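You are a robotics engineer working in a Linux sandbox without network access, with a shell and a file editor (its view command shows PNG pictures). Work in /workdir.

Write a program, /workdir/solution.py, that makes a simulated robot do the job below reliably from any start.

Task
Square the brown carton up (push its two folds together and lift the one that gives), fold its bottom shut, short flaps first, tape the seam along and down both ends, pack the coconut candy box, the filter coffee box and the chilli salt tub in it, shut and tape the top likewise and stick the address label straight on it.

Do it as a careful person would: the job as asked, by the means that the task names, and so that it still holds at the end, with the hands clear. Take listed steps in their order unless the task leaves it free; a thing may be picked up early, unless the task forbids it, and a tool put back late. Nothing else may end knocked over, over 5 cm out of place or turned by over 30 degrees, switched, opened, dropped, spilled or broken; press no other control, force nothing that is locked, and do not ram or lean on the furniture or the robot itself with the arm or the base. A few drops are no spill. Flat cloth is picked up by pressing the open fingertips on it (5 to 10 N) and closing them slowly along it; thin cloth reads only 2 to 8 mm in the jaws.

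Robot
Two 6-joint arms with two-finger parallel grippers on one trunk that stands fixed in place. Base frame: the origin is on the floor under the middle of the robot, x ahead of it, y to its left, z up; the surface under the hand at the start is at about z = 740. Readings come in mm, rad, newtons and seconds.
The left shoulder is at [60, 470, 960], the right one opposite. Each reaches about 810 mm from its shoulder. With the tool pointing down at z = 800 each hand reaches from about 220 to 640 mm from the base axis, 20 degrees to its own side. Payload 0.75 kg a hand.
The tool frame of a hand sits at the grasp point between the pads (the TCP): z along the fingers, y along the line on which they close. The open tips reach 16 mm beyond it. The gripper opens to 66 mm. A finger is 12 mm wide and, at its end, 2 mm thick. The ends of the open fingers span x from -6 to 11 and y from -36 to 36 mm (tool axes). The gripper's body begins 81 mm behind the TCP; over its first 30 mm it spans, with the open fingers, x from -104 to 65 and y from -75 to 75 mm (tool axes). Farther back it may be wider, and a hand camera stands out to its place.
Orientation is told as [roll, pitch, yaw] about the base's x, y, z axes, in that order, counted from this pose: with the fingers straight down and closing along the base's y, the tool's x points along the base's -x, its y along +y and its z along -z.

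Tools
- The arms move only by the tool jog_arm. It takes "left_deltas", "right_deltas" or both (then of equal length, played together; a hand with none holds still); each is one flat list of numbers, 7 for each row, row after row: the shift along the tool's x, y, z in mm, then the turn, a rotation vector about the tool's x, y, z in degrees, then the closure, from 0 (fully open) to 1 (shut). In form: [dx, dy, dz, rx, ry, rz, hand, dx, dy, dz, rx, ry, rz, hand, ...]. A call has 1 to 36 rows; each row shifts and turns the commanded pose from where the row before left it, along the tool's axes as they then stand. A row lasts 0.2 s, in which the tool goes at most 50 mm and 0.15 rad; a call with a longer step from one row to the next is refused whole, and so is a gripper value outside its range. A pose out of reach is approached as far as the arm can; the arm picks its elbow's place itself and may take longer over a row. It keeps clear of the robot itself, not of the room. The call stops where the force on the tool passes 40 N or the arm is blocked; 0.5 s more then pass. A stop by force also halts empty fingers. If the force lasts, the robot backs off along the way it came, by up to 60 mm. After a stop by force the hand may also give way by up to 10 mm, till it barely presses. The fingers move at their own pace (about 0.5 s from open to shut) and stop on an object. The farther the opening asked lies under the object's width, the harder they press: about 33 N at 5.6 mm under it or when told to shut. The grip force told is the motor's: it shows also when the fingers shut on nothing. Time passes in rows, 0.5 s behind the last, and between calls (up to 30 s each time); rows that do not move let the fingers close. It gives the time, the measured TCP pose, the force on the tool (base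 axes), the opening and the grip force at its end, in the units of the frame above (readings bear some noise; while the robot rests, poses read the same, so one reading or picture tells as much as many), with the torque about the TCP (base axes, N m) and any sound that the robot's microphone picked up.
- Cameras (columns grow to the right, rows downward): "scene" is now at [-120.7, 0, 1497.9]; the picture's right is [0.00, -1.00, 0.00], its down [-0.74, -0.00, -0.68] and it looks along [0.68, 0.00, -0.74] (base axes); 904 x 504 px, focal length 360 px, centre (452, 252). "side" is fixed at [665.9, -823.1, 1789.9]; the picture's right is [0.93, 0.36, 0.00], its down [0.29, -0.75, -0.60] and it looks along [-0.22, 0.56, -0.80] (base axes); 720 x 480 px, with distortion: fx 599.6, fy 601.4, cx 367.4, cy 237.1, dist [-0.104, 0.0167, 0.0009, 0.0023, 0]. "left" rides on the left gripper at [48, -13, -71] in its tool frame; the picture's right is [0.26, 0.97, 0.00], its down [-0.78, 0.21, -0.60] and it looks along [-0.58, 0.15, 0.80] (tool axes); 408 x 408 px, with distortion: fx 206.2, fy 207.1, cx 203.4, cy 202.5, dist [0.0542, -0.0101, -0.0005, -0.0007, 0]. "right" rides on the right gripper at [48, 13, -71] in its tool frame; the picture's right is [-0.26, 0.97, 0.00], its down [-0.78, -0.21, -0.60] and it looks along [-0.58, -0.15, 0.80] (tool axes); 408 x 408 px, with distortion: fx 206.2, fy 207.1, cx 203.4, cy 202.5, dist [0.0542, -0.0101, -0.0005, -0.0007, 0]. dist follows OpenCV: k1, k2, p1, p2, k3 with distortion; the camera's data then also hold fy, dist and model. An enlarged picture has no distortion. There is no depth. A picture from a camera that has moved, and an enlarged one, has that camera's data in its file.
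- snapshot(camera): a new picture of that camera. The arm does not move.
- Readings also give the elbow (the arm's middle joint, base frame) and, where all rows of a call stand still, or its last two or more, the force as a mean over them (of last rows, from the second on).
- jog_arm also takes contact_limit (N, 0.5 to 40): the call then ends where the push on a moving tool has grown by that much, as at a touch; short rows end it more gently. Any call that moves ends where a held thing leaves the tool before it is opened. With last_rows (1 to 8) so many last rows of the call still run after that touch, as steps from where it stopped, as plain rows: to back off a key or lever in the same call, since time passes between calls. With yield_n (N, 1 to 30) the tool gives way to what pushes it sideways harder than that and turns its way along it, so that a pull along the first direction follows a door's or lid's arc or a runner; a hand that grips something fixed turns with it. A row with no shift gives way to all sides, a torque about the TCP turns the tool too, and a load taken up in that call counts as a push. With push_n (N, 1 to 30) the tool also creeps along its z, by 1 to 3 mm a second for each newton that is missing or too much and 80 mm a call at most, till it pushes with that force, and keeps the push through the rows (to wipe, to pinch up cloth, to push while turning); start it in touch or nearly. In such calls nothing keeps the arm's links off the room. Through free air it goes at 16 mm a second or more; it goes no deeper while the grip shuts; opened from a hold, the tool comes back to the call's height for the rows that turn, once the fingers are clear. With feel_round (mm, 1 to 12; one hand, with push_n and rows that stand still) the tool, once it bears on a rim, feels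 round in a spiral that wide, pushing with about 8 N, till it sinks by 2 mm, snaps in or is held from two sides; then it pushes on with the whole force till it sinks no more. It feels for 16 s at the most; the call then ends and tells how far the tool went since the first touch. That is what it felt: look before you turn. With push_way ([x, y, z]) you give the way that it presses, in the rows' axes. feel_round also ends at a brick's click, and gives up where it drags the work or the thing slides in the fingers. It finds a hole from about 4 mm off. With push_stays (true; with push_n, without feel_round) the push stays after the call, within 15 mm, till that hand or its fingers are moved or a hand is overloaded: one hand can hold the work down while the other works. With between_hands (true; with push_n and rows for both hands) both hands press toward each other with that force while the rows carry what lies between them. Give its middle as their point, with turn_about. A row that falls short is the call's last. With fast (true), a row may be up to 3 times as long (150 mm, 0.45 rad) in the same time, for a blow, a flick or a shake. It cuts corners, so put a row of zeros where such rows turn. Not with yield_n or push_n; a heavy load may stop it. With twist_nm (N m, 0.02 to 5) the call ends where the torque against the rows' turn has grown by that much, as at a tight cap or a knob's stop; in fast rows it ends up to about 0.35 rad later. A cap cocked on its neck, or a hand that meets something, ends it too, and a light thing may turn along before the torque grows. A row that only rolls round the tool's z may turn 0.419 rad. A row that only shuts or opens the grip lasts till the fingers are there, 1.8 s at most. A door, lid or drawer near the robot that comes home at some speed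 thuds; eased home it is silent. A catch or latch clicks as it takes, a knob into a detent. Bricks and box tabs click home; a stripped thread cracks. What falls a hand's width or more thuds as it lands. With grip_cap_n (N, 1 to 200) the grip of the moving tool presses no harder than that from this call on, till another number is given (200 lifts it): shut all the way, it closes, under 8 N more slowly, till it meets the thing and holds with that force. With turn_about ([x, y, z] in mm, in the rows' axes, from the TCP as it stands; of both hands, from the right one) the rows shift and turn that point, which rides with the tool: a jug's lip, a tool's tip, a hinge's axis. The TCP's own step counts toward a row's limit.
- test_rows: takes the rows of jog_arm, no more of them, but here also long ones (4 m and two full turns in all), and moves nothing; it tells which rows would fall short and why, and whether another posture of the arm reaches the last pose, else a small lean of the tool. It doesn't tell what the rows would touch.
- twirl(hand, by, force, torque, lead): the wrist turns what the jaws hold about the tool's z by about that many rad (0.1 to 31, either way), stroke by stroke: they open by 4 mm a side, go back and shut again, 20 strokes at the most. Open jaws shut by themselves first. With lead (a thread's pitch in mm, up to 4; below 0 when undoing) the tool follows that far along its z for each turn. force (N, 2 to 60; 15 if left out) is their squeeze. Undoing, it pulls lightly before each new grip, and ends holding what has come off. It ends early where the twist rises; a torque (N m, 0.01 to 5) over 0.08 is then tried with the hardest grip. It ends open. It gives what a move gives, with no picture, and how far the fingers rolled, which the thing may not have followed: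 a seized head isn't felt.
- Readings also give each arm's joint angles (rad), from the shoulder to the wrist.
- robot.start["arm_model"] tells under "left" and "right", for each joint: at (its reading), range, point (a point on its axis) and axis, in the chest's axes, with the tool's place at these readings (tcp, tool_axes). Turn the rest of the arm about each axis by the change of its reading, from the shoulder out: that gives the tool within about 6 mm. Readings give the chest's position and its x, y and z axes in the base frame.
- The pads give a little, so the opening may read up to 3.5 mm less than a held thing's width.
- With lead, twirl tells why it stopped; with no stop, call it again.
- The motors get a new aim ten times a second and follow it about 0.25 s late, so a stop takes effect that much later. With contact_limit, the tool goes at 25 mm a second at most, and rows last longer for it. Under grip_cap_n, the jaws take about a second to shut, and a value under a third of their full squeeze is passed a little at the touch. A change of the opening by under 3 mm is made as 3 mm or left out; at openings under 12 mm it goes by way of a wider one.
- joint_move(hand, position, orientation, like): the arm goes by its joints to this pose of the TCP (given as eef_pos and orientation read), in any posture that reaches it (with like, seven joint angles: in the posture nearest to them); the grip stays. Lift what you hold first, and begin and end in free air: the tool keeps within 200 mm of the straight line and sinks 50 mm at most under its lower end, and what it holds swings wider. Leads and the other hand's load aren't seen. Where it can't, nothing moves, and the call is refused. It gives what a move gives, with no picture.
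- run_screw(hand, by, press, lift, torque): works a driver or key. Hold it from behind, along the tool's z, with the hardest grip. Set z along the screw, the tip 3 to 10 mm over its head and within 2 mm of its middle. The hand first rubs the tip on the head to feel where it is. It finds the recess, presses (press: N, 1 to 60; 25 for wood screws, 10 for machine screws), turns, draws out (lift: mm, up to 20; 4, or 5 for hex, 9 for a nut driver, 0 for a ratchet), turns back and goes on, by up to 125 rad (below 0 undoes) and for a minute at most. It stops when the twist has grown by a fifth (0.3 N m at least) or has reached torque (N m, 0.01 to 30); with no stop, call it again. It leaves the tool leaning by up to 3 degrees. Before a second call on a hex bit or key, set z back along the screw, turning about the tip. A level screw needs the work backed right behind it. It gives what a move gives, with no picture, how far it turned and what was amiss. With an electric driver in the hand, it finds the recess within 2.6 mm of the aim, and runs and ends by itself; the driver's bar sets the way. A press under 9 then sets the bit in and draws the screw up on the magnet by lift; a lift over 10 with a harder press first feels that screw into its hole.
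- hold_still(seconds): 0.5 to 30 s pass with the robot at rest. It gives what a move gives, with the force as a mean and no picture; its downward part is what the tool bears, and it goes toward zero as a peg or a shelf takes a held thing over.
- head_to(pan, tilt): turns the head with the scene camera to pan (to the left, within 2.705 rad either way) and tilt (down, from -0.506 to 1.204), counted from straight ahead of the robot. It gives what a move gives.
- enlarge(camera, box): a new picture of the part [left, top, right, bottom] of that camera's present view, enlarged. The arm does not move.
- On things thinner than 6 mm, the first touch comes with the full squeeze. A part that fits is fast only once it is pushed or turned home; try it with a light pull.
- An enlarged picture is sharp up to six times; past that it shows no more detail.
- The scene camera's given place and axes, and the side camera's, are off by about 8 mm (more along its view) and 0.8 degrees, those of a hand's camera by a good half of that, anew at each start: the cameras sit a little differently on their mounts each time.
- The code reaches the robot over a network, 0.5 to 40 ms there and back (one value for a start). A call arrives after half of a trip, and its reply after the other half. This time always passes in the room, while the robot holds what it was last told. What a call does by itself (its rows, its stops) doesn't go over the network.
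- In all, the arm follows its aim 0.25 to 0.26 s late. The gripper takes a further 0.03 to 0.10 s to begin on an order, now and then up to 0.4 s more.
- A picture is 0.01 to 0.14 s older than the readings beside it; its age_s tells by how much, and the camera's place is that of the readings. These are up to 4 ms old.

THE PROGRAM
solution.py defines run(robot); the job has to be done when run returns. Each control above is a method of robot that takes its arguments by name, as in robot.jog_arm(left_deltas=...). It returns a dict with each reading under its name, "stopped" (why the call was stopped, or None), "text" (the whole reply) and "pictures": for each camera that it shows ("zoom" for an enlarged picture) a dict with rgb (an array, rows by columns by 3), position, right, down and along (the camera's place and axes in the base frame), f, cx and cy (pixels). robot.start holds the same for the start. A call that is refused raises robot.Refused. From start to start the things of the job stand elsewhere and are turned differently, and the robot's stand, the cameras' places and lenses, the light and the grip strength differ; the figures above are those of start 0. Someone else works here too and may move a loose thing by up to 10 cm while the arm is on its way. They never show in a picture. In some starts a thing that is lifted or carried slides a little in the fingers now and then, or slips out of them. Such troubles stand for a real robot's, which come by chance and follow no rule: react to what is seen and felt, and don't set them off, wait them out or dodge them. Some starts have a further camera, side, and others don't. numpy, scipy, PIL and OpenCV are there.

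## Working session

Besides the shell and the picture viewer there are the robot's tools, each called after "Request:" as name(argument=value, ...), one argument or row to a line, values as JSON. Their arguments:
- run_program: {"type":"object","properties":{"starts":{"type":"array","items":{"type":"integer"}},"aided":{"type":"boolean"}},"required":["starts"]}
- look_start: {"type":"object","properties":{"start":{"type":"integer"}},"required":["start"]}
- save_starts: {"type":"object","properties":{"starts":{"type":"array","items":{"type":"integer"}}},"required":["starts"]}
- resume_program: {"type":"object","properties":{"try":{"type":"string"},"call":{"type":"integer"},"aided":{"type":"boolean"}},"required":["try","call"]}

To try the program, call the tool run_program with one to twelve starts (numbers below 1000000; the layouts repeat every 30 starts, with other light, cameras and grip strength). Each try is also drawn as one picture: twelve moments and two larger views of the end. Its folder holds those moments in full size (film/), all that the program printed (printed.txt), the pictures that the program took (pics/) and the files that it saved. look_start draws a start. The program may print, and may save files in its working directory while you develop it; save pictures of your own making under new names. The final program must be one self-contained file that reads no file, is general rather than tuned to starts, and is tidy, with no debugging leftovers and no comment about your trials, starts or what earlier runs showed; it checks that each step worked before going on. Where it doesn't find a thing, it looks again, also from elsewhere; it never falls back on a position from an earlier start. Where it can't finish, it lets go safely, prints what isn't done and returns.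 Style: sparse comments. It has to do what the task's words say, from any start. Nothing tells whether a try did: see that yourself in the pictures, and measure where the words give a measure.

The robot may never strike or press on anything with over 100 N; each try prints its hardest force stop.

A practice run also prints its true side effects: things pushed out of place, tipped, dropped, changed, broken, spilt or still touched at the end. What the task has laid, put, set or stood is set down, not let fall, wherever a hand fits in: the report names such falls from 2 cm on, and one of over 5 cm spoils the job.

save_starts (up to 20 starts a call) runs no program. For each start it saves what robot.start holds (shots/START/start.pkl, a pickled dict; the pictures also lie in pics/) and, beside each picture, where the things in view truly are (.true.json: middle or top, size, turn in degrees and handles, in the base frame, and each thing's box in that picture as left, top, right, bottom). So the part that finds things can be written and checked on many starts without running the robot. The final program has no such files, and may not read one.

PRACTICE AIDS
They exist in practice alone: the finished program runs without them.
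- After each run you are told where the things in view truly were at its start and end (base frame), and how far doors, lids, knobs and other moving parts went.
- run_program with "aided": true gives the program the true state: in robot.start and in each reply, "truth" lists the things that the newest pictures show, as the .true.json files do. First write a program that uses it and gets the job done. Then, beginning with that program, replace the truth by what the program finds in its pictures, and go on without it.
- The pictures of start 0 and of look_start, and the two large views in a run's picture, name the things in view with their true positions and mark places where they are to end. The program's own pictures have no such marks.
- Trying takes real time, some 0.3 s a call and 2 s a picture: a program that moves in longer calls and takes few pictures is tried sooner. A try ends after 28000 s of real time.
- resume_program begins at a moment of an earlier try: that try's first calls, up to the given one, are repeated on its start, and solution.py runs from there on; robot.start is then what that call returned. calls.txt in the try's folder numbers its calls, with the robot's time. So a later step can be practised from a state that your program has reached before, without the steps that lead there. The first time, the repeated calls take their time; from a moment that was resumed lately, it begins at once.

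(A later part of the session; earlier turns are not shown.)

```bash
cd /workdir && cat src/a_geom.py src/b_robot.py
```

```text
"""Erects a carton, tapes its bottom, packs three goods, tapes its top and labels it.

Lengths are in mm, forces in N, angles in degrees except for joints.
"""
import math
import re
from collections import namedtuple

import cv2
import numpy as np
from scipy.optimize import least_squares
from scipy.spatial.transform import Rotation


class Failed(Exception):
    """A step did not work."""


# ---------------------------------------------------------------- geometry

X, Y, Z = np.eye(3)
ZERO = np.zeros(3)
DEG = math.pi / 180
DOWN = np.diag([-1., 1., -1.])


def vec(*a):
    return np.array(a, float)


def norm(v):
    return float(np.linalg.norm(v))


def unit(v):
    return v / norm(v)


def sin(a):
    return math.sin(a * DEG)


def cos(a):
    return math.cos(a * DEG)


def heading(v):
    return math.atan2(v[1], v[0]) / DEG


def wrap(a, period=360):
    return (a + period / 2) % period - period / 2


def rot(v):
    return cv2.Rodrigues(np.asarray(v, float).reshape(3, 1))[0]


def rotvec(R):
    return Rotation.from_matrix(R).as_rotvec()


def Rx(a):
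    return rot(X * a * DEG)


def Ry(a):
    return rot(Y * a * DEG)


def Rz(a):
    return rot(Z * a * DEG)


def frame(z, x):
    z = unit(z)
    x = unit(x - z * (x @ z))
    return np.column_stack([x, np.cross(z, x), z])


def aimed(azimuth, dip):
    """Tool axes with the fingers pointing that way and closing on a level line."""
    return Rz(azimuth) @ Ry(dip - 90) @ DOWN


def cuboid(xs, ys, zs):
    return np.array([(x, y, z) for x in xs for y in ys for z in zs], float)


def cylinder(x, y, radius, zs):
    return np.array([(x + radius * cos(a), y + radius * sin(a), z) for a in range(0, 360, 15) for z in zs])


# ---------------------------------------------------------------- arm model

SHOULDER = {'left': vec(60, 470, 960), 'right': vec(60, -470, 960)}
JOINT_SIGN = {'left': vec(-1, 1, 1, -1, 1, -1), 'right': np.ones(6)}
LOW = vec(-3.054, -1.815, .4, -3.054, -1.832, -3.054)
HIGH = vec(3.054, 1.221, 3.106, 3.054, 2.199, 3.054)
STIFFNESS = vec(80, 250, 220, 50, 60, 22)
UPPER, FOREARM, HAND = vec(59.55, 0, 300), 300, 200
PARKED = vec(0, -.35, 1.6)
TIP = vec(3, 0, 16)
OPEN = 66


def chain(side, q):
    """TCP, tool axes, elbow and wrist."""
    R = rot(Z * q[0]) @ rot(Y * q[1])
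    elbow = SHOULDER[side] + R @ UPPER
    R = R @ rot(Y * q[2])
    wrist = elbow + R[:, 2] * FOREARM
    R = R @ rot(Z * q[3]) @ rot(Y * q[4]) @ rot(Z * q[5])
    return wrist + R[:, 2] * HAND, R, elbow, wrist


def postures(side, p, R):
    """Joints for both ways of bending the wrist; none if out of reach."""
    w = p - R[:, 2] * HAND - SHOULDER[side]
    upper, crook = norm(UPPER), math.atan2(UPPER[0], UPPER[2])
    c = (w @ w - upper ** 2 - FOREARM ** 2) / (2 * FOREARM * upper)
    if abs(c) > 1:
        return []
    bend = math.acos(c)
    q0, q2 = math.atan2(w[1], w[0]), bend + crook
    q1 = math.atan2(math.hypot(w[0], w[1]), w[2]) - math.atan2(FOREARM * math.sin(bend), upper + FOREARM * c) - crook
    M = (rot(Z * q0) @ rot(Y * (q1 + q2))).T @ R
    q4 = math.acos(np.clip(M[2, 2], -1, 1))
    return [vec(q0, q1, q2, math.atan2(s * M[1, 2], s * M[0, 2]), s * q4, math.atan2(s * M[2, 1], -s * M[2, 0]))
            for s in (1, -1)]


def nearest_posture(side, p, R, q):
    options = [q + wrap(o - q, 2 * math.pi) for o in postures(side, p, R)]
    return min(options, key=lambda o: np.abs(o - q).sum(), default=None)


def torques(side, q, point, force):
    """Joint torques (N m) of a force that acts at a point of the tool."""
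    p, R, elbow, wrist = chain(side, q)
    A = rot(Z * q[0])
    B = A @ rot(Y * (q[1] + q[2]))
    axes = np.array([Z, A[:, 1], A[:, 1], B[:, 2], (B @ rot(Z * q[3]))[:, 1], R[:, 2]])
    pivots = np.array([SHOULDER[side]] * 2 + [elbow] + [wrist] * 3)
    return np.cross(axes, p + R @ point - pivots) @ force / 1000


def lag(side, q, sense):
    """How far gravity and friction keep the soft joints from their aim."""
    wrist, hand = (torques(side, q, -Z * back, -Z) for back in (HAND, HAND / 2))
    upper = .6 * (chain(side, q)[2] - SHOULDER[side]) @ rot(Z * q[0])[:, 0] / 1000 + .5 * wrist[1] + hand[1]
    sag = vec(0, 21.4 * upper, 28.6 * (.3 * wrist[2] + hand[2]), 83.7 * hand[3], 39.3 * hand[4], 0)
    return (sag - sense * vec(4.7, .8 + 14.3 * abs(upper), 8.3, 3.7, 2.3, 6.1)) / 1000


# ---------------------------------------------------------------- motion

class Way(namedtuple('Way', 'P R gap F', defaults=(None, None, None, ZERO))):
    """A waypoint: place of the working point, tool axes, opening and force to exert."""

    def moved(self, shift):
        return self._replace(P=self.P + shift)

    def backed(self, by):
        return self.moved(-by * self.R[:, 2])

    def pushing(self, force):
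        return self._replace(F=force)

    def opened(self, gap):
        return self._replace(gap=gap)

    def after(self, last):
        return Way(*(old if new is None else new for new, old in zip(self, last)))

    def towards(self, end, rows):
        turn = rotvec(self.R.T @ end.R)
        return [Way(self.P + (end.P - self.P) * u, self.R @ rot(turn * u), end.gap, self.F + (end.F - self.F) * u)
                for u in np.arange(1, rows + 1) / rows]


def raised(ways, by):
    return [way.moved(Z * by) for way in ways]


class Arm:
    """One arm, in calibrated coordinates: `zero` is what its joint readings lack, `mount` what its base's place lacks."""

    def __init__(self, rig, side, reply):
        self.rig, self.side = rig, side
        self.outward = Y if side == 'left' else -Y
        self.zero, self.mount, self.sense = np.zeros(6), ZERO, np.zeros(6)
        self.point, self.load = TIP, (ZERO, ZERO)
        self.goal = Way(gap=OPEN)
        self.table_colour = find_table_colour(reply['pictures'][side]['rgb'])
        self.read(reply)
        self.resync()

    def read(self, reply):
        self.motors = np.delete(vec(*reply[self.side + '_joint angles']), 2) * JOINT_SIGN[self.side]
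        self.told = (vec(*reply[self.side + '_eef_pos']),
                     Rotation.from_euler('xyz', reply[self.side + '_orientation']).as_matrix() @ DOWN)
        self.gap = reply[self.side + '_grip_width']

    def way_at(self, q):
        p, R = chain(self.side, q)[:2]
        return Way(p + self.mount + R @ self.point, R, self.goal.gap)

    def tcp(self, way):
        return way.P - way.R @ self.point - self.mount, way.R

    @property
    def now(self):
        return self.way_at(self.motors + self.zero)

    def resync(self):
        self.sent, self.plan, self.goal = self.told, self.motors + self.zero, self.now

    def work_with(self, point):
        self.goal = self.goal.moved(self.goal.R @ (point - self.point))
        self.point = point

    def rows_to(self, start, end, step, turn):
        shift = max(norm(end.P - start.P), norm(end.P - start.P - (end.R - start.R) @ self.point))
        return max(1, math.ceil(max(shift / step, norm(rotvec(start.R.T @ end.R)) / turn, norm(end.F - start.F) / min(4, .4 * step))))

    def room(self, q, ways):
        """The least room (rad) that the joints keep on the way from q through the waypoints."""
        least, last = 1, self.way_at(q)
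        for way in ways:
            way = way.after(last)
            for w in last.towards(way, self.rows_to(last, way, 20, .07)):
                following = nearest_posture(self.side, *self.tcp(w), q)
                if following is None:
                    return -9
                least = min(least, (following - LOW).min(), (HIGH - following).min(), .7 - np.abs(following - q).max())
                q = following
            last = way
        return least

    def best_posture(self, ways):
        options = [(self.room(q, ways), q) for q in postures(self.side, *self.tcp(ways[0]))]
        return max(options, key=lambda o: min(o[0], .3) + .02 * (o[1][4] > 0), default=(-9, None))

    def joints(self, way, q):
        q = nearest_posture(self.side, *self.tcp(way), q)
        if q is None or (q < LOW - .03).any() or (q > HIGH).any():
            raise Failed(f'the {self.side} arm cannot reach {way.P.round()}')
        return q

    def row(self, way):
        """The next jog row; its aim leads the waypoint by what the soft joints will yield."""
        q = self.joints(way, self.plan)
        self.sense = np.clip(self.sense + (q - self.plan) / .01, -1, 1)
        self.plan, self.goal = q, way
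        effort = torques(self.side, q, self.point, way.F) + torques(self.side, q, *self.load)
        p, R = chain(self.side, q - self.zero - lag(self.side, q, self.sense) + effort / STIFFNESS)[:2]
        p0, R0 = self.sent
        shift, turn = R0.T @ (p - p0), rotvec(R0.T @ R)
        shift, turn = shift / max(1, norm(shift) / 49.5), turn / max(1, norm(turn) / .148)
        self.sent = p0 + R0 @ shift, R0 @ rot(turn)
        return [float(v) for v in (*shift, *turn / DEG, 1 - way.gap / OPEN)]

    def look(self):
        """A picture of the hand's camera, placed by the calibrated joints."""
        picture = self.rig.call('enlarge', camera=self.side, box=[0, 0, 408, 408])['pictures']['zoom']
        sight = Sight(picture, np.zeros(6), self.table_colour)
        (p, R), now = self.told, self.now
        turn = now.R @ R.T
        sight.origin, sight.axes = now.P - now.R @ self.point + turn @ (sight.origin - p), sight.axes @ turn.T
        return sight

    def go(self, *ways, **options):
        self.rig.play({self: ways}, **options)

    def shift(self, by, **options):
        self.go(Way(self.goal.P + by), **options)

    def grip(self, gap, **options):
        self.go(self.goal.opened(gap), hold=3, **options)

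    def jump(self, q, splits=2):
        """Go to a posture by the joints, in halves if the whole move is refused."""
        p, R = chain(self.side, q - self.zero)[:2]
        try:
            reply = self.rig.call('joint_move', hand=self.side, position=p.tolist(),
                                  orientation=Rotation.from_matrix(R @ DOWN).as_euler('xyz').tolist(),
                                  like=np.insert((q - self.zero) * JOINT_SIGN[self.side], 2, 0).tolist())
        except Failed:
            print('refused', self.side, self.plan, q, splits)  # DEV
            if not splits:
                raise
            self.jump((self.plan + q) / 2, splits - 1)
            return self.jump(q, splits - 1)
        if reply['stopped']:
            self.resync()
            raise Failed(f'the {self.side} arm was stopped: {reply["stopped"]}')
        self.sense = np.clip(self.sense + (q - self.plan) / .01, -1, 1)
        self.sent, self.plan, self.goal = (p, R), q, self.way_at(q)

    @property
    def parked(self):
        return np.abs(self.plan[:3] - PARKED).max() < .05

    def withdraw(self):
        """Stop pressing, draw the empty hand back and up, and park it."""
        self.load = ZERO, ZERO
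        self.work_with(TIP)
        if self.parked:
            return
        here = self.now
        for back, up in ((30, 110), (60, 50), (80, 0), (0, 40)):
            way = here.backed(back).moved(Z * up)
            if self.room(self.plan, [here, way]) > 0:
                self.go(here, way, step=20)
                break
        else:
            self.rig.call('jog_arm', **{self.side + '_deltas': [0, 0, -20, 0, 0, 0, 1 - here.gap / OPEN] * 4})
            self.resync()
        self.park()

    def park(self):
        if not self.parked:
            self.jump(np.r_[PARKED, self.plan[3:]])

    def enter(self, ways):
        """Come from the parking place to the first waypoint, in a posture that can follow the others."""
        room, q = self.best_posture(ways)
        if room < 0:
            raise Failed(f'the {self.side} arm has no way through {[w.P.round().tolist() for w in ways]}')
        self.park()
        self.jump(np.r_[PARKED, q[3:]])
        self.jump(q)
        self.go(ways[0])


class Rig:
    """Both arms and the cameras."""

    def __init__(self, robot):
        self.robot = robot
        self.left, self.right = self.arms = [Arm(self, side, robot.start) for side in ('left', 'right')]
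        self.camera_error = np.zeros(6)
        self.wide = self.table_colour = None

    def call(self, tool, **arguments):
        try:
            reply = getattr(self.robot, tool)(**arguments)
        except self.robot.Refused as refusal:
            raise Failed(f'{tool} was refused: {refusal}') from None
        if 'left_eef_pos' in reply:
            for arm in self.arms:
                arm.read(reply)
        return reply

    def wait(self, seconds):
        self.call('hold_still', seconds=seconds)

    def play(self, paths, step=34, turn=.12, hold=0, **options):
        """Move the arms through equally many waypoints each, at most `step` and `turn` a row."""
        arms, rows = list(paths), []
        last, qs = [arm.goal for arm in arms], [arm.plan for arm in arms]
        for ends in zip(*paths.values()):
            ends = [way.after(old) for way, old in zip(ends, last)]
            count = max(arm.rows_to(old, way, step, turn) for arm, old, way in zip(arms, last, ends))
            for ways in zip(*[old.towards(way, count) for old, way in zip(last, ends)]):
                following = [arm.joints(way, q) for arm, way, q in zip(arms, ways, qs)]
                parts = 1 + int(np.abs(np.subtract(following, qs)).max() / .22)
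                rows += zip(*[old.towards(way, parts) for old, way in zip(last, ways)])
                last, qs = ways, following
        rows += [rows[-1]] * hold
        for _ in range(4 + len(rows) // 36):
            reply = self.call('jog_arm', **options, **{
                arm.side + '_deltas': [v for ways in rows[:36] for v in arm.row(ways[i])] for i, arm in enumerate(arms)})
            short = re.search(r'as far as the arm can: row (\d+)', reply['text'])
            stop = reply['stopped'] or (short and short.group(0))
            if not stop:
                rows = rows[36:]
                if not rows:
                    return
                continue
            for arm in arms:
                arm.resync()
            done = re.search(r'row (\d+)', stop)
            if not done or not (short or 'left the tool' in stop):
                break
            rows = rows[min(int(done.group(1)), len(rows) - 1):]
        raise Failed(stop)

    def settle(self, *arms):
        """Let the pressing hands go on until they bear on something with just their force."""
        for _ in range(8):
            misses = [unit(arm.goal.F) * ((arm.now.P - arm.goal.P) @ unit(arm.goal.F)) for arm in arms]
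            if max(map(norm, misses)) < 1.5:
                break
            self.play({arm: [arm.goal.moved(miss)] for arm, miss in zip(arms, misses)})

    def both(self, *pairs, **options):
        self.play(dict(zip(self.arms, zip(*pairs))), **options)

    def enter(self, pairs):
        for arm, ways in zip(self.arms, zip(*pairs)):
            arm.enter(ways)

    def park(self):
        for arm in self.arms:
            arm.park()

    def withdraw(self):
        for arm in self.arms:
            arm.withdraw()

    def face(self, pan, tilt):
        self.call('head_to', pan=pan, tilt=tilt)
        self.wide = Sight(self.call('snapshot', camera='scene')['pictures']['scene'], self.camera_error)

    def look(self, P, height):
        """An enlarged scene picture about a place, `height` mm high there."""
        wide = self.wide
        rows, columns = wide.rgb.shape[:2]
        half = vec(columns / rows, 1) * height * wide.scale(P) / 2
        u = wide.project(P)
        box = np.r_[np.maximum(u - half, 0), np.minimum(u + half, (columns, rows))]
        picture = self.call('enlarge', camera='scene', box=[int(v) for v in box])['pictures']['zoom']
        return Sight(picture, self.camera_error, self.table_colour)
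```

```bash
cd /workdir && cat src/c_vision.py src/d_start.py
```

```text
# ---------------------------------------------------------------- shapes

TABLE, WORK_Y = 740, -220
HALF_LENGTH, HALF_WIDTH, BOARD, FLAP = 110, 80, 3, 80
LONG_HINGE, SHORT_HINGE = 51, 47
STRAIGHT, SHUT = (0, 0, 0, 0), (90, 90, 90, 90)

GUN_HEIGHT = 769
GRIP, ROLLER = vec(-85, -17, 0), vec(140, -50, 0)
GUN_HANDLE = cuboid((-153, -23), (-28, -6), (-16, 16))
GUN_ROLL = cylinder(35, 9, 54, (-24, 24))
GUN_DISC = cylinder(35, 9, 33, (24,))
GUN_ROLLER = cylinder(140, -50, 12.5, (-26, 26))

LABEL_HEIGHT = 815
LABEL = cuboid((-57, 57), (-38, 38), (0,))

Good = namedtuple('Good', 'name colour length width height axis')
CANDY = Good('coconut candy box', 'green', 110, 50, 34, None)
COFFEE = Good('filter coffee box', 'red', 90, 52, 40, None)
TUB = Good('chilli salt tub', 'card', 54, 54, 46, 'z')
GOODS = CANDY, TUB, COFFEE

HAND_BODY = np.vstack([cuboid((-37, 20), range(-75, 76, 30), (-75, -97)), cuboid((-100, -70), (-22, 22), (-94,)),
                       cuboid((-113, 60), (-22, 22), (-117,)), cuboid((60,), (0,), (-75,)), cuboid((-35, 35), (-35, 35), (-140, -200))])
FINGER_SECTIONS = (0, 6, 2, 16), (-4, 9, 7, 6), (-8, 12, 12, -4), (-17, 20, 22, -27), (-27, 27, 26, -50)


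class Pose(namedtuple('Pose', 'P R')):
    def at(self, x, y, z):
        return self.P + self.R @ vec(x, y, z)

    def place(self, points):
        return self.P + points @ self.R.T

    @property
    def yaw(self):
        return heading(self.R[:, 1]) - 90


def on_its_side(good):
    return good._replace(width=good.height, height=good.width, axis=good.axis and 'y')


def good_shape(good):
    x, y, z = (vec(-.5, .5) * size for size in good[2:5])
    if good.axis == 'z':
        return cylinder(0, 0, x[1], z)
    return cylinder(0, 0, x[1], y) @ Rx(90) if good.axis else cuboid(x, y, z)


def carton_shape(corner, upper, lower):
    """The panels of the carton: y along its length, z along the tube; flaps in the order far, left, near, right."""
    across = vec(sin(corner), -cos(corner), 0) * HALF_WIDTH
    corners = [across - Y * HALF_LENGTH, across + Y * HALF_LENGTH, Y * HALF_LENGTH - across, -Y * HALF_LENGTH - across]
    panels = []
    for i, hinge in enumerate((LONG_HINGE, SHORT_HINGE) * 2):
        a, b = corners[i], corners[(i + 1) % 4]
        along = unit(b - a)
        out = vec(along[1], -along[0], 0)
        edge = np.array([a - along * 2, b + along * 2])
        panels.append(np.vstack([edge + Z * z + out * t for z in (hinge, -hinge) for t in (0, BOARD)]))
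        edge = np.array([a + along * 2, b - along * 2])
        for up, fold in ((Z, upper[i]), (-Z, lower[i])):
            way, face = up * cos(fold) - out * sin(fold), out * cos(fold) + up * sin(fold)
            panels.append(np.vstack([edge + up * hinge + way * r + face * t for r in (0, FLAP) for t in (0, BOARD)]))
    return np.array(panels)


def lying_shape(x, y, yaw, corner, tilt=0):
    """The carton on its side, by the middle of the wall that it lies on; tilt lifts it about its left fold."""
    R = Rz(yaw) @ Rx(-tilt)
    fold = vec(x, y, TABLE + BOARD) + Rz(yaw) @ Y * HALF_LENGTH
    centre = fold + R @ vec(0, -HALF_LENGTH - HALF_WIDTH * cos(corner), HALF_WIDTH * sin(corner))
    return Pose(centre, R @ Ry(-90)).place(carton_shape(corner, STRAIGHT, STRAIGHT))


def hand_points(way):
    fingers = [cuboid((back, front), vec(-1, 1) * (way.gap / 2 + thick), (z,)) for back, front, thick, z in FINGER_SECTIONS]
    return Pose(way.P - way.R @ TIP, way.R).place(np.vstack([*fingers, HAND_BODY]))


def clearance(points, blocks):
    """How near the points come to the blocks (pose, half sizes)."""
    beyond = [np.abs((points - pose.P) @ pose.R) - half for pose, half in blocks]
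    return min((np.linalg.norm(np.maximum(d, 0), axis=1) + np.minimum(d.max(1), 0)).min() for d in beyond)


def finger_shape(side, gap, length=1., margin=0.):
    tip = cuboid((-margin, 6 + margin), (-margin, 1 + margin), (16 + margin,))
    root = cuboid((-9 - margin, 14 + margin), (-margin, 9.5 + margin), (-8,))
    return (np.vstack([tip, tip + (root - tip) * length]) + Y * gap / 2) * vec(1, side, 1)


# ---------------------------------------------------------------- vision

def find_table_colour(rgb):
    """The table is the bluest thing in view."""
    logs = np.log(cv2.GaussianBlur(rgb.astype(np.float32), (0, 0), 1.5) + 4).reshape(-1, 3)
    logs = logs[logs[:, 2] > np.percentile(logs[:, 2], 80) - .6]
    blue = logs[:, 2] - logs[:, 0]
    return np.median(logs[blue > np.percentile(blue, 97) - .15], 0)


class Sight:
    """A picture with its camera; colours are judged against the blue of the table."""

    def __init__(self, picture, error, table_colour=None):
        self.rgb, self.picture = picture['rgb'], picture
        self.focal, self.centre = picture['f'], vec(picture['cx'], picture['cy'])
        self.table_colour, self.classes = table_colour, None
        self.correct(error)

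    def correct(self, error):
        axes = np.array([self.picture[k] for k in ('right', 'down', 'along')], float)
        self.origin, self.axes = vec(*self.picture['position']) + error[:3] @ axes, rot(error[3:]) @ axes

    def project(self, P):
        d = (P - self.origin) @ self.axes.T
        return self.centre + self.focal * d[..., :2] / d[..., 2:]

    def scale(self, P):
        return self.focal / ((P - self.origin) @ self.axes[2])

    def ground(self, u, z):
        ray = np.concatenate([(u - self.centre) / self.focal, np.ones_like(u[..., :1])], -1) @ self.axes
        return self.origin + ray * (z - self.origin[2]) / ray[..., 2:]

    def colour(self, *names):
        if self.classes is None:
            logs = np.log(cv2.GaussianBlur(self.rgb.astype(np.float32), (0, 0), .8) + 4)
            r, light, b = np.moveaxis(logs - self.table_colour, -1, 0)
            r, b = r - light, b - light
            red = (r > .55) & (b > np.interp(r, (.55, .72, 1.4), (-.42, -.7, -1.04)))
            white = (self.rgb.min(2) > 235) | (light > .25) & (b - r < -.28) & (r > .08) & (r < .4) & (b > -.36)
            card = ~red & ((r > .36) & (b < np.where(light > -.5, -.45, -.64)) | (light > .15) & (r > .15) & (b < -.36))
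            self.classes = {'table': ~white & (b - r > -.28) & (b > -.25) & (r > -.2), 'green': (r < .02) & (b < -.42),
                            'red': red, 'white': white, 'card': card, 'orange': card & (r > .74) & (b < -.95),
                            'warm': r + b / 2 > .32}
        return np.any([self.classes[name] for name in names], 0)

    def tint(self, points):
        """The median hue about these points, whatever the light's strength."""
        u = self.project(points).astype(np.float32)[None]
        logs = np.log(cv2.remap(self.rgb, u[..., 0], u[..., 1], cv2.INTER_LINEAR)[0] + 4.)
        return np.median(logs[:, ::2] - logs[:, 1:2], 0)

    def blobs(self, mask, z, least):
        """Patches of at least that many mm2 at height z, largest first: (area, points on that plane)."""
        mask = cv2.morphologyEx(mask.astype(np.uint8), cv2.MORPH_OPEN, np.ones((3, 3)))
        found = []
        for contour in cv2.findContours(mask, cv2.RETR_EXTERNAL, cv2.CHAIN_APPROX_NONE)[0]:
            points = self.ground(contour[:, 0].astype(float), z)
            area = cv2.contourArea(points[:, :2].astype(np.float32))
            if area > least:
                found.append((area, points))
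        return sorted(found, key=lambda blob: -blob[0])

    def draw(self, parts, size=None, corner=0, zoom=1):
        """The silhouette of convex parts, in the picture or in a window of it."""
        mask = np.zeros(size or self.rgb.shape[:2], np.uint8)
        for part in parts:
            u = (self.project(part) - corner) * zoom
            cv2.fillConvexPoly(mask, cv2.convexHull((u * 16).astype(np.int32)), 1, cv2.LINE_8, 4)
        return mask.astype(np.float32)

    def share(self, parts, *names):
        """Which part of the silhouette has one of these colours."""
        mask = self.draw(parts)
        return float((mask * self.colour(*names)).sum() / max(mask.sum(), 1))

    def explained(self, parts, name):
        """Which part of the patches of that colour that it overlaps the silhouette covers."""
        mask = cv2.dilate(self.draw(parts), np.ones((7, 7))) > 0
        patches = cv2.connectedComponents(cv2.erode(self.colour(name).astype(np.uint8), np.ones((5, 5))))[1]
        return float(mask[np.isin(patches, patches[mask]) & (patches > 0)].sum()) / max(np.isin(patches, patches[mask & (patches > 0)]).sum(), 1)

    def fit(self, layers, starts, steps, rounds=5, doubt=None):
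        """Find the parameters for which the silhouettes cover most of their own colours and least of others.

        layers: (parameters -> convex parts, own colours, other colours). doubt: how far the parameters may
        lie from the start. Gives the parameters and how well they fit, 1 at best.
        """
        u = self.project(np.vstack([part for shape, _, _ in layers for s in starts for part in shape(*s)]))
        margin = 20 + .15 * np.ptp(u, axis=0).max()
        corner, extent = u.min(0) - margin, np.ptp(u, axis=0) + 2 * margin
        zoom = 360 / math.sqrt(extent.prod())
        size = tuple(int(n) for n in extent * zoom)
        weights = [cv2.warpAffine(self.colour(*own).astype(np.float32) - self.colour(*other),
                                  np.c_[np.eye(2), -corner] * zoom, size).ravel() for _, own, other in layers]

        def masks(x):
            return [self.draw(shape(*x), size[::-1], corner, zoom).ravel() for shape, _, _ in layers]

        def gain(x, start):
            total = sum(m @ w for m, w in zip(masks(x), weights))
            return total if doubt is None else total - 20 * (((x - start) / doubt) ** 2).sum()

        def climb(x, start, steps, rounds):
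            best, moves = gain(x, start), list(np.diag(steps))
            for _ in range(rounds):
                for _ in range(12):
                    origin = x
                    for move in moves + [None]:
                        move = x - origin if move is None else move
                        for sign in (1, -1):
                            while move.any() and (value := gain(x + sign * move, start)) > best:
                                x, best = x + sign * move, value
                    if x is origin:
                        break
                moves = [move / 2 for move in moves]
            return best, x, start

        steps = vec(*steps)
        _, x, start = max((climb(vec(*s), vec(*s), steps, 1) for s in starts), key=lambda o: o[0])
        x = climb(x, start, steps / 2, rounds - 1)[1]
        right, known, area = np.sum([(m @ w, m @ np.abs(w), m.sum()) for m, w in zip(masks(x), weights)], 0)
        return x, float(right / max(known, .3 * area, 1))

    def fingertips(self, way, reach):
        """Where the two fingertips of a hand at about `way` show: (side, pixel) for those seen clearly."""
        hand = Pose(way.P - way.R @ TIP, way.R)
        bright = cv2.GaussianBlur(self.rgb, (0, 0), 1).max(2).astype(np.float32)
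        levels = vec(.5, .62, .74, .86) * min(np.percentile(bright, 70), 170)
        scale = self.scale(way.P)
        n, span = int(36 * scale), int(reach * scale)
        scores, expected = [], []
        for side in (1, -1):
            u = self.project(hand.at(TIP[0], side * way.gap / 2, TIP[2]))
            finger, halo, longer = (self.draw([hand.place(finger_shape(side, way.gap, *size))], (2 * n + 1,) * 2, u - n)
                                    for size in ((1, 0), (.9, 3.5), (1.8, 0)))
            halo *= 1 - longer
            patch = cv2.getRectSubPix(bright, (2 * (n + span) + 1,) * 2, tuple(u))
            darks = [1 / (1 + np.exp((patch - float(level)) / 6)) for level in levels]
            scores.append(np.max([cv2.matchTemplate(dark, finger / finger.sum() - halo / halo.sum(), cv2.TM_CCORR) for dark in darks], 0))
            expected.append(u)
        slack = np.ones((int(8 * scale) | 1,) * 2, np.uint8)
        near = np.zeros_like(scores[0])
        near[cv2.minMaxLoc(sum(cv2.dilate(s, slack) for s in scores))[3][::-1]] = 1
        peaks = [cv2.minMaxLoc(s * cv2.dilate(near, slack)) for s in scores]
        return [(side, u + peak[3] - span) for side, u, peak in zip((1, -1), expected, peaks) if peak[1] > .78]


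def middle(points):
    return vec(*cv2.minAreaRect(points[:, :2].astype(np.float32))[0])


def find_lying(sight, guess, free):
    """The carton on its side: x, y, yaw, corner angle, tilt; `free` says which of them are sought."""
    def filled(x):
        full = vec(*guess[0])
        full[free] = x
        full[3] = np.clip(full[3], 0, 137)
        return full

    def shape(*x):
        return lying_shape(*filled(x))

    x, quality = sight.fit([(shape, ['card'], ['table'])], [vec(*g)[free] for g in guess], vec(8, 8, 4, 6, 3)[free])
    print(f'q{quality:.2f} e{sight.explained(shape(*x), "card"):.2f}', end=' ')  # DEV
    if quality < .9 or sight.explained(shape(*x), 'card') < .8:
        raise Failed('the carton is not seen lying on the table')
    return filled(x)


def find_flat(sight):
    for _, points in sight.blobs(sight.colour('card'), TABLE + 9, 40000):
        x, y = middle(points)
        guess = [(*(vec(x, y, 0) + Rz(yaw) @ Y * HALF_WIDTH)[:2], yaw, 2, 0) for yaw in (-50, -25, 0, 25, 50)]
        return find_lying(sight, guess, [0, 1, 2])[:3]
    raise Failed('the flat carton is not seen')


def fit_good(sight, good, starts, floor, others):
    def pose(x, y, yaw):
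        return Pose(vec(x, y, floor + good.height / 2), Rz(yaw))

    layer = lambda *x: [pose(*x).place(good_shape(good))], [good.colour], others
    x, quality = sight.fit([layer], starts, (4, 4, 8 * (good.axis != 'z')))
    return pose(*x), quality


def find_good(sight, good, ignored):
    """The good as it stands or lies, and its pose."""
    hidden = cv2.dilate(sight.draw(ignored), np.ones((11, 11))) > 0
    mask = cv2.morphologyEx((sight.colour(good.colour) & ~hidden).astype(np.uint8), cv2.MORPH_CLOSE, np.ones((5, 5)))
    options = []
    for area, outline in sight.blobs(mask, TABLE + good.height / 2, .4 * good.length * good.width):
        if area > 3 * good.length * good.width or good.axis and sight.share([outline], 'orange') < .03:
            continue
        patch = sight.draw([outline])
        for form, bonus in ((good, 0), (on_its_side(good), -.1)):
            starts = [(*middle(outline), yaw) for yaw in range(0, 180, 180 if form.axis == 'z' else 30)]
            pose, quality = fit_good(sight, form, starts, TABLE, ['table'])
            drawn = sight.draw([pose.place(good_shape(form))])
            common = (patch * drawn).sum()
            options.append((quality * common / patch.sum() * (common / drawn.sum()) ** .4 + bonus, form, pose))
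    quality, form, pose = max(options, key=lambda o: o[0], default=(0, None, None))
    print('good', good.colour, vec(*[o[0] for o in options]).round(2), end=' ')  # DEV
    if quality < .72:
        raise Failed(f'the {good.name} is not seen')
    return form, pose


def find_gun(sight):
    def pose(x, y, yaw):
        return Pose(vec(x, y, GUN_HEIGHT) - Rz(yaw) @ vec(35, 9, 0), Rz(yaw))

    def layer(part, own, others):
        return lambda *x: [pose(*x).place(part)], own, others

    layers = [layer(GUN_HANDLE, ['red'], ['table']), layer(GUN_ROLL, ['card', 'red'], ['table']), layer(GUN_DISC, ['red'], ['card'])]
    for area, outline in sight.blobs(sight.colour('red'), GUN_HEIGHT + 24, 1500):
        if area < 5000 and sight.share([cylinder(*middle(outline), 52, (GUN_HEIGHT + 24,))], 'card') > .3:
            x, quality = sight.fit(layers, [(*middle(outline), yaw) for yaw in range(-60, 91, 15)], (6, 6, 4))
            if quality > .85 and sight.share(layers[0][0](*x), 'red') > .25:
                return pose(*x)
    raise Failed('the tape gun is not seen')


def find_label(sight, z, wanted):
    mask = cv2.morphologyEx(sight.colour('white').astype(np.uint8), cv2.MORPH_CLOSE, np.ones((7, 7)))
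    for area, outline in sight.blobs(mask, z, 5000):
        centre, size, angle = cv2.minAreaRect(outline[:, :2].astype(np.float32))
        if abs(max(size) - 114) < 14 and abs(min(size) - 76) < 10 and wanted(vec(*centre)):
            return Pose(vec(*centre, z), Rz(wrap(angle + 90 * (size[1] > size[0]), 180)))
    raise Failed('the label is not seen')


def find_table_edge(sight):
    """The x of the table's near edge where the carton is worked on; the blue rim below it shows 20 mm nearer."""
    xs, ys = np.mgrid[150:450:2., -620:350:10.]
    u = sight.project(np.dstack([xs, ys, np.full_like(xs, TABLE)])).astype(np.float32)
    blue = cv2.remap(sight.colour('table').astype(np.uint8), u[..., 0], u[..., 1], cv2.INTER_NEAREST)
    solid = cv2.erode(blue, np.ones((5, 1), np.uint8))
    seen = solid.any(0)
    if seen.sum() < 20:
        raise Failed('the table is not seen')
    lines = [xs[solid.argmax(0), 0][seen] - slope * (ys[0, seen] - WORK_Y) for slope in np.linspace(-.2, .2, 41)]
    edges = max(lines, key=lambda e: (np.abs(e - np.percentile(e, 25)) < 4).sum())
    return float(np.percentile(edges, 25)) + 16


# ---------------------------------------------------------------- finding the bearings

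HEAD = -.06, .87
SHOWING = [(0, .4, 2.8, -.8, -1.5, -.8), (.1, -.2, 2.4, -1.7, -1.3, -.1), (-.1, .5, 1.9, -1.9, -1.5, -.2),
           (.7, .8, 1.3, -1.9, -1.2, .2), (1, .9, 1.1, -1.3, -1, -.1), (1, .7, 1.6, -.7, -.8, .2),
           (1, .9, .8, 1.2, 1, -1.8), (.4, .1, 1.8, .6, 1.6, -1.8)]
EXPECTED_ERROR = np.r_[6, 6, 9, .01, .01, .01, np.tile(np.r_[vec(1.4, .6, .6, 3.5, .9, 3.5) * DEG, 3, 3, 3], 2)]
RESTING = vec(0, 1.2, 0)


def assume(rig, x):
    rig.camera_error, rig.left.zero, rig.left.mount, rig.right.zero, rig.right.mount = np.split(
        x * EXPECTED_ERROR, (6, 12, 15, 21))


def adjust(job):
    """Solve for the camera's mounting and the arms' errors, from the fingertips seen and the table touched."""
    rig = job.rig

    def misses(x):
        assume(rig, x)
        out = []
        for side, motors, gap, picture, finger, pixel in job.sightings:
            arm, sight = getattr(rig, side), Sight(picture, rig.camera_error)
            way = arm.way_at(motors + arm.zero)
            out += list((sight.project(way.P + way.R[:, 1] * finger * gap / 2) - pixel) / sight.scale(way.P))
        for side, motors in job.touches:
            arm = getattr(rig, side)
            way = arm.way_at(motors + arm.zero)
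            out += [way.P[2] - 3 * abs(way.R[2, 0]) - TABLE] * 3
        return np.r_[out, x * .7]

    plans = [arm.plan - arm.zero for arm in rig.arms]
    for loss in ('soft_l1', 'cauchy'):
        job.errors = least_squares(misses, job.errors, loss=loss, f_scale=3, max_nfev=12).x
    spread = np.median(np.abs(misses(job.errors)[:-len(job.errors)]))
    for arm, plan in zip(rig.arms, plans):
        arm.plan = plan + arm.zero
        arm.goal = arm.way_at(arm.plan)
    rig.wide.correct(rig.camera_error)
    print('cal', len(job.sightings), spread.round(2), rig.camera_error[:3].round(1), *[f'{(a.zero / DEG).round(1)} {a.mount.round(1)}' for a in rig.arms]) if job.touches else 0  # DEV
    return spread


def calibrate(job):
    """Show the fingertips to the scene camera in several postures."""
    rig = job.rig
    rig.park()
    rig.face(*HEAD)
    rig.table_colour = find_table_colour(rig.wide.rgb)
    shots = []
    for arm in rig.arms:
        poses = np.array(SHOWING) * JOINT_SIGN[arm.side]
        arm.jump(np.r_[PARKED, poses[0, 3:]])
        for q in poses:
            arm.jump(q)
            shots.append((arm, arm.motors, arm.gap, rig.look(arm.now.P, 280)))
        arm.park()
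        arm.jump(np.r_[PARKED, RESTING])
    for reach in (70, 20, 6):
        job.sightings = []
        for arm, motors, gap, sight in shots:
            sight.correct(rig.camera_error)
            job.sightings += [(arm.side, motors, gap, dict(sight.picture, rgb=None), *tip)
                              for tip in sight.fingertips(arm.way_at(motors + arm.zero).opened(gap), reach)]
        spread = adjust(job) if job.sightings else 9
    if spread > 2 or min(sum(s[0] == arm.side for s in job.sightings) for arm in rig.arms) < 7:
        raise Failed('the fingertips are not seen clearly')


def touch_table(job):
    """Lower both hands until they rest on the table, and correct the arms' heights by that."""
    rig = job.rig
    heights = {arm: [arm.now.P[2]] for arm in rig.arms}
    for _ in range(14):
        rig.play({arm: [arm.goal.moved(-Z * 2.5)] for arm in heights})
        for arm, zs in list(heights.items()):
            zs.append(arm.now.P[2])
            if len(zs) > 3 and zs[-4] - zs[-1] < 2.2:
                job.touches += [(arm.side, arm.motors)] * bool(zs[-1] < TABLE + 8.5)
                print('touch', arm.side, vec(*zs).round(1), 'aim', arm.goal.P[2].round(1), end='; ')  # DEV
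                del heights[arm]
        if not heights:
            return adjust(job)
    raise Failed('the table is not felt')


def search(rig, find, near=None, height=260):
    """Look for a thing about the place where it should be, then everywhere, then with the arms and the head moved."""
    if near is not None:
        try:
            return find(rig.look(near, height))
        except Failed:
            pass
    try:
        return find(rig.look(vec(430, -80, TABLE), 760))
    except Failed:
        pass
    for pan in (.3, -.4):
        rig.face(pan, HEAD[1])
        try:
            return find(rig.look(vec(430, 700 * pan, TABLE), 760))
        except Failed as failure:
            reason = failure
        finally:
            rig.face(*HEAD)
    raise reason


class Job:
    """What is known of the things, and how often the present step has been tried."""

    def __init__(self, rig):
        self.rig, self.left, self.right = rig, rig.left, rig.right
        self.edge = self.work = self.lying = self.box = self.label = None
        self.gun = self.gun_home = self.gun_left = self.carried = None
        self.goods, self.packed, self.sightings, self.touches = {}, [], [], []
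        self.errors = np.zeros(len(EXPECTED_ERROR))
        self.folded, self.tries = False, 0


def obstacles(job, but=None):
    """Blocks to keep clear of: goods, the label and its feeder, the tape gun and the standing carton."""
    gun, label = job.gun_home, job.label
    blocks = [(pose, vec(*good[2:5]) / 2) for good, pose in job.goods.items() if good != but]
    blocks += [(label, vec(58, 39, 4)), (Pose(label.at(26, 0, -35), label.R), vec(61, 62, 38)),
               (Pose(gun.at(0, -25, 0), gun.R), vec(155, 22, 18))]
    blocks += [(Pose(gun.at(35, 9, 0), Rz(a)), vec(54, 22, 26)) for a in (0, 45, 90, 135)]
    return blocks + [(job.box, vec(88, 118, 135))] * bool(job.box)


def see_flat(job):
    x, y, yaw = search(job.rig, find_flat)
    job.lying = vec(x, y, yaw, 2, 0)
    return Pose(vec(x, y, TABLE), Rz(yaw))


def see_label(job):
    near = job.label and job.label.P
    job.label = search(job.rig, lambda sight: find_label(sight, LABEL_HEIGHT, lambda p: p[1] > -50), near)
    return job.label


def see_goods(job):
    """Look for the goods that are not packed yet."""
    carton = job.box.place(carton_shape(90, STRAIGHT, SHUT)) if job.box else lying_shape(*job.lying)
    ignored = [*carton, job.gun_home.place(np.vstack([GUN_HANDLE, GUN_ROLL]))]
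    known = {good.name: pose.P for good, pose in job.goods.items()}
    job.goods = dict(search(job.rig, lambda sight: find_good(sight, good, ignored), known.get(good.name))
                     for good in GOODS if all(good.name != other.name for other in job.packed))


def survey(job):
    rig = job.rig
    calibrate(job)
    job.edge = search(rig, find_table_edge)
    job.work = vec(np.clip(job.edge + 90, 365, 410), WORK_Y, TABLE)
    job.gun_home = job.gun_left = search(rig, find_gun)
    see_flat(job)
    see_label(job)
    see_goods(job)
    compare(job); print('edge', job.edge)  # DEV
```

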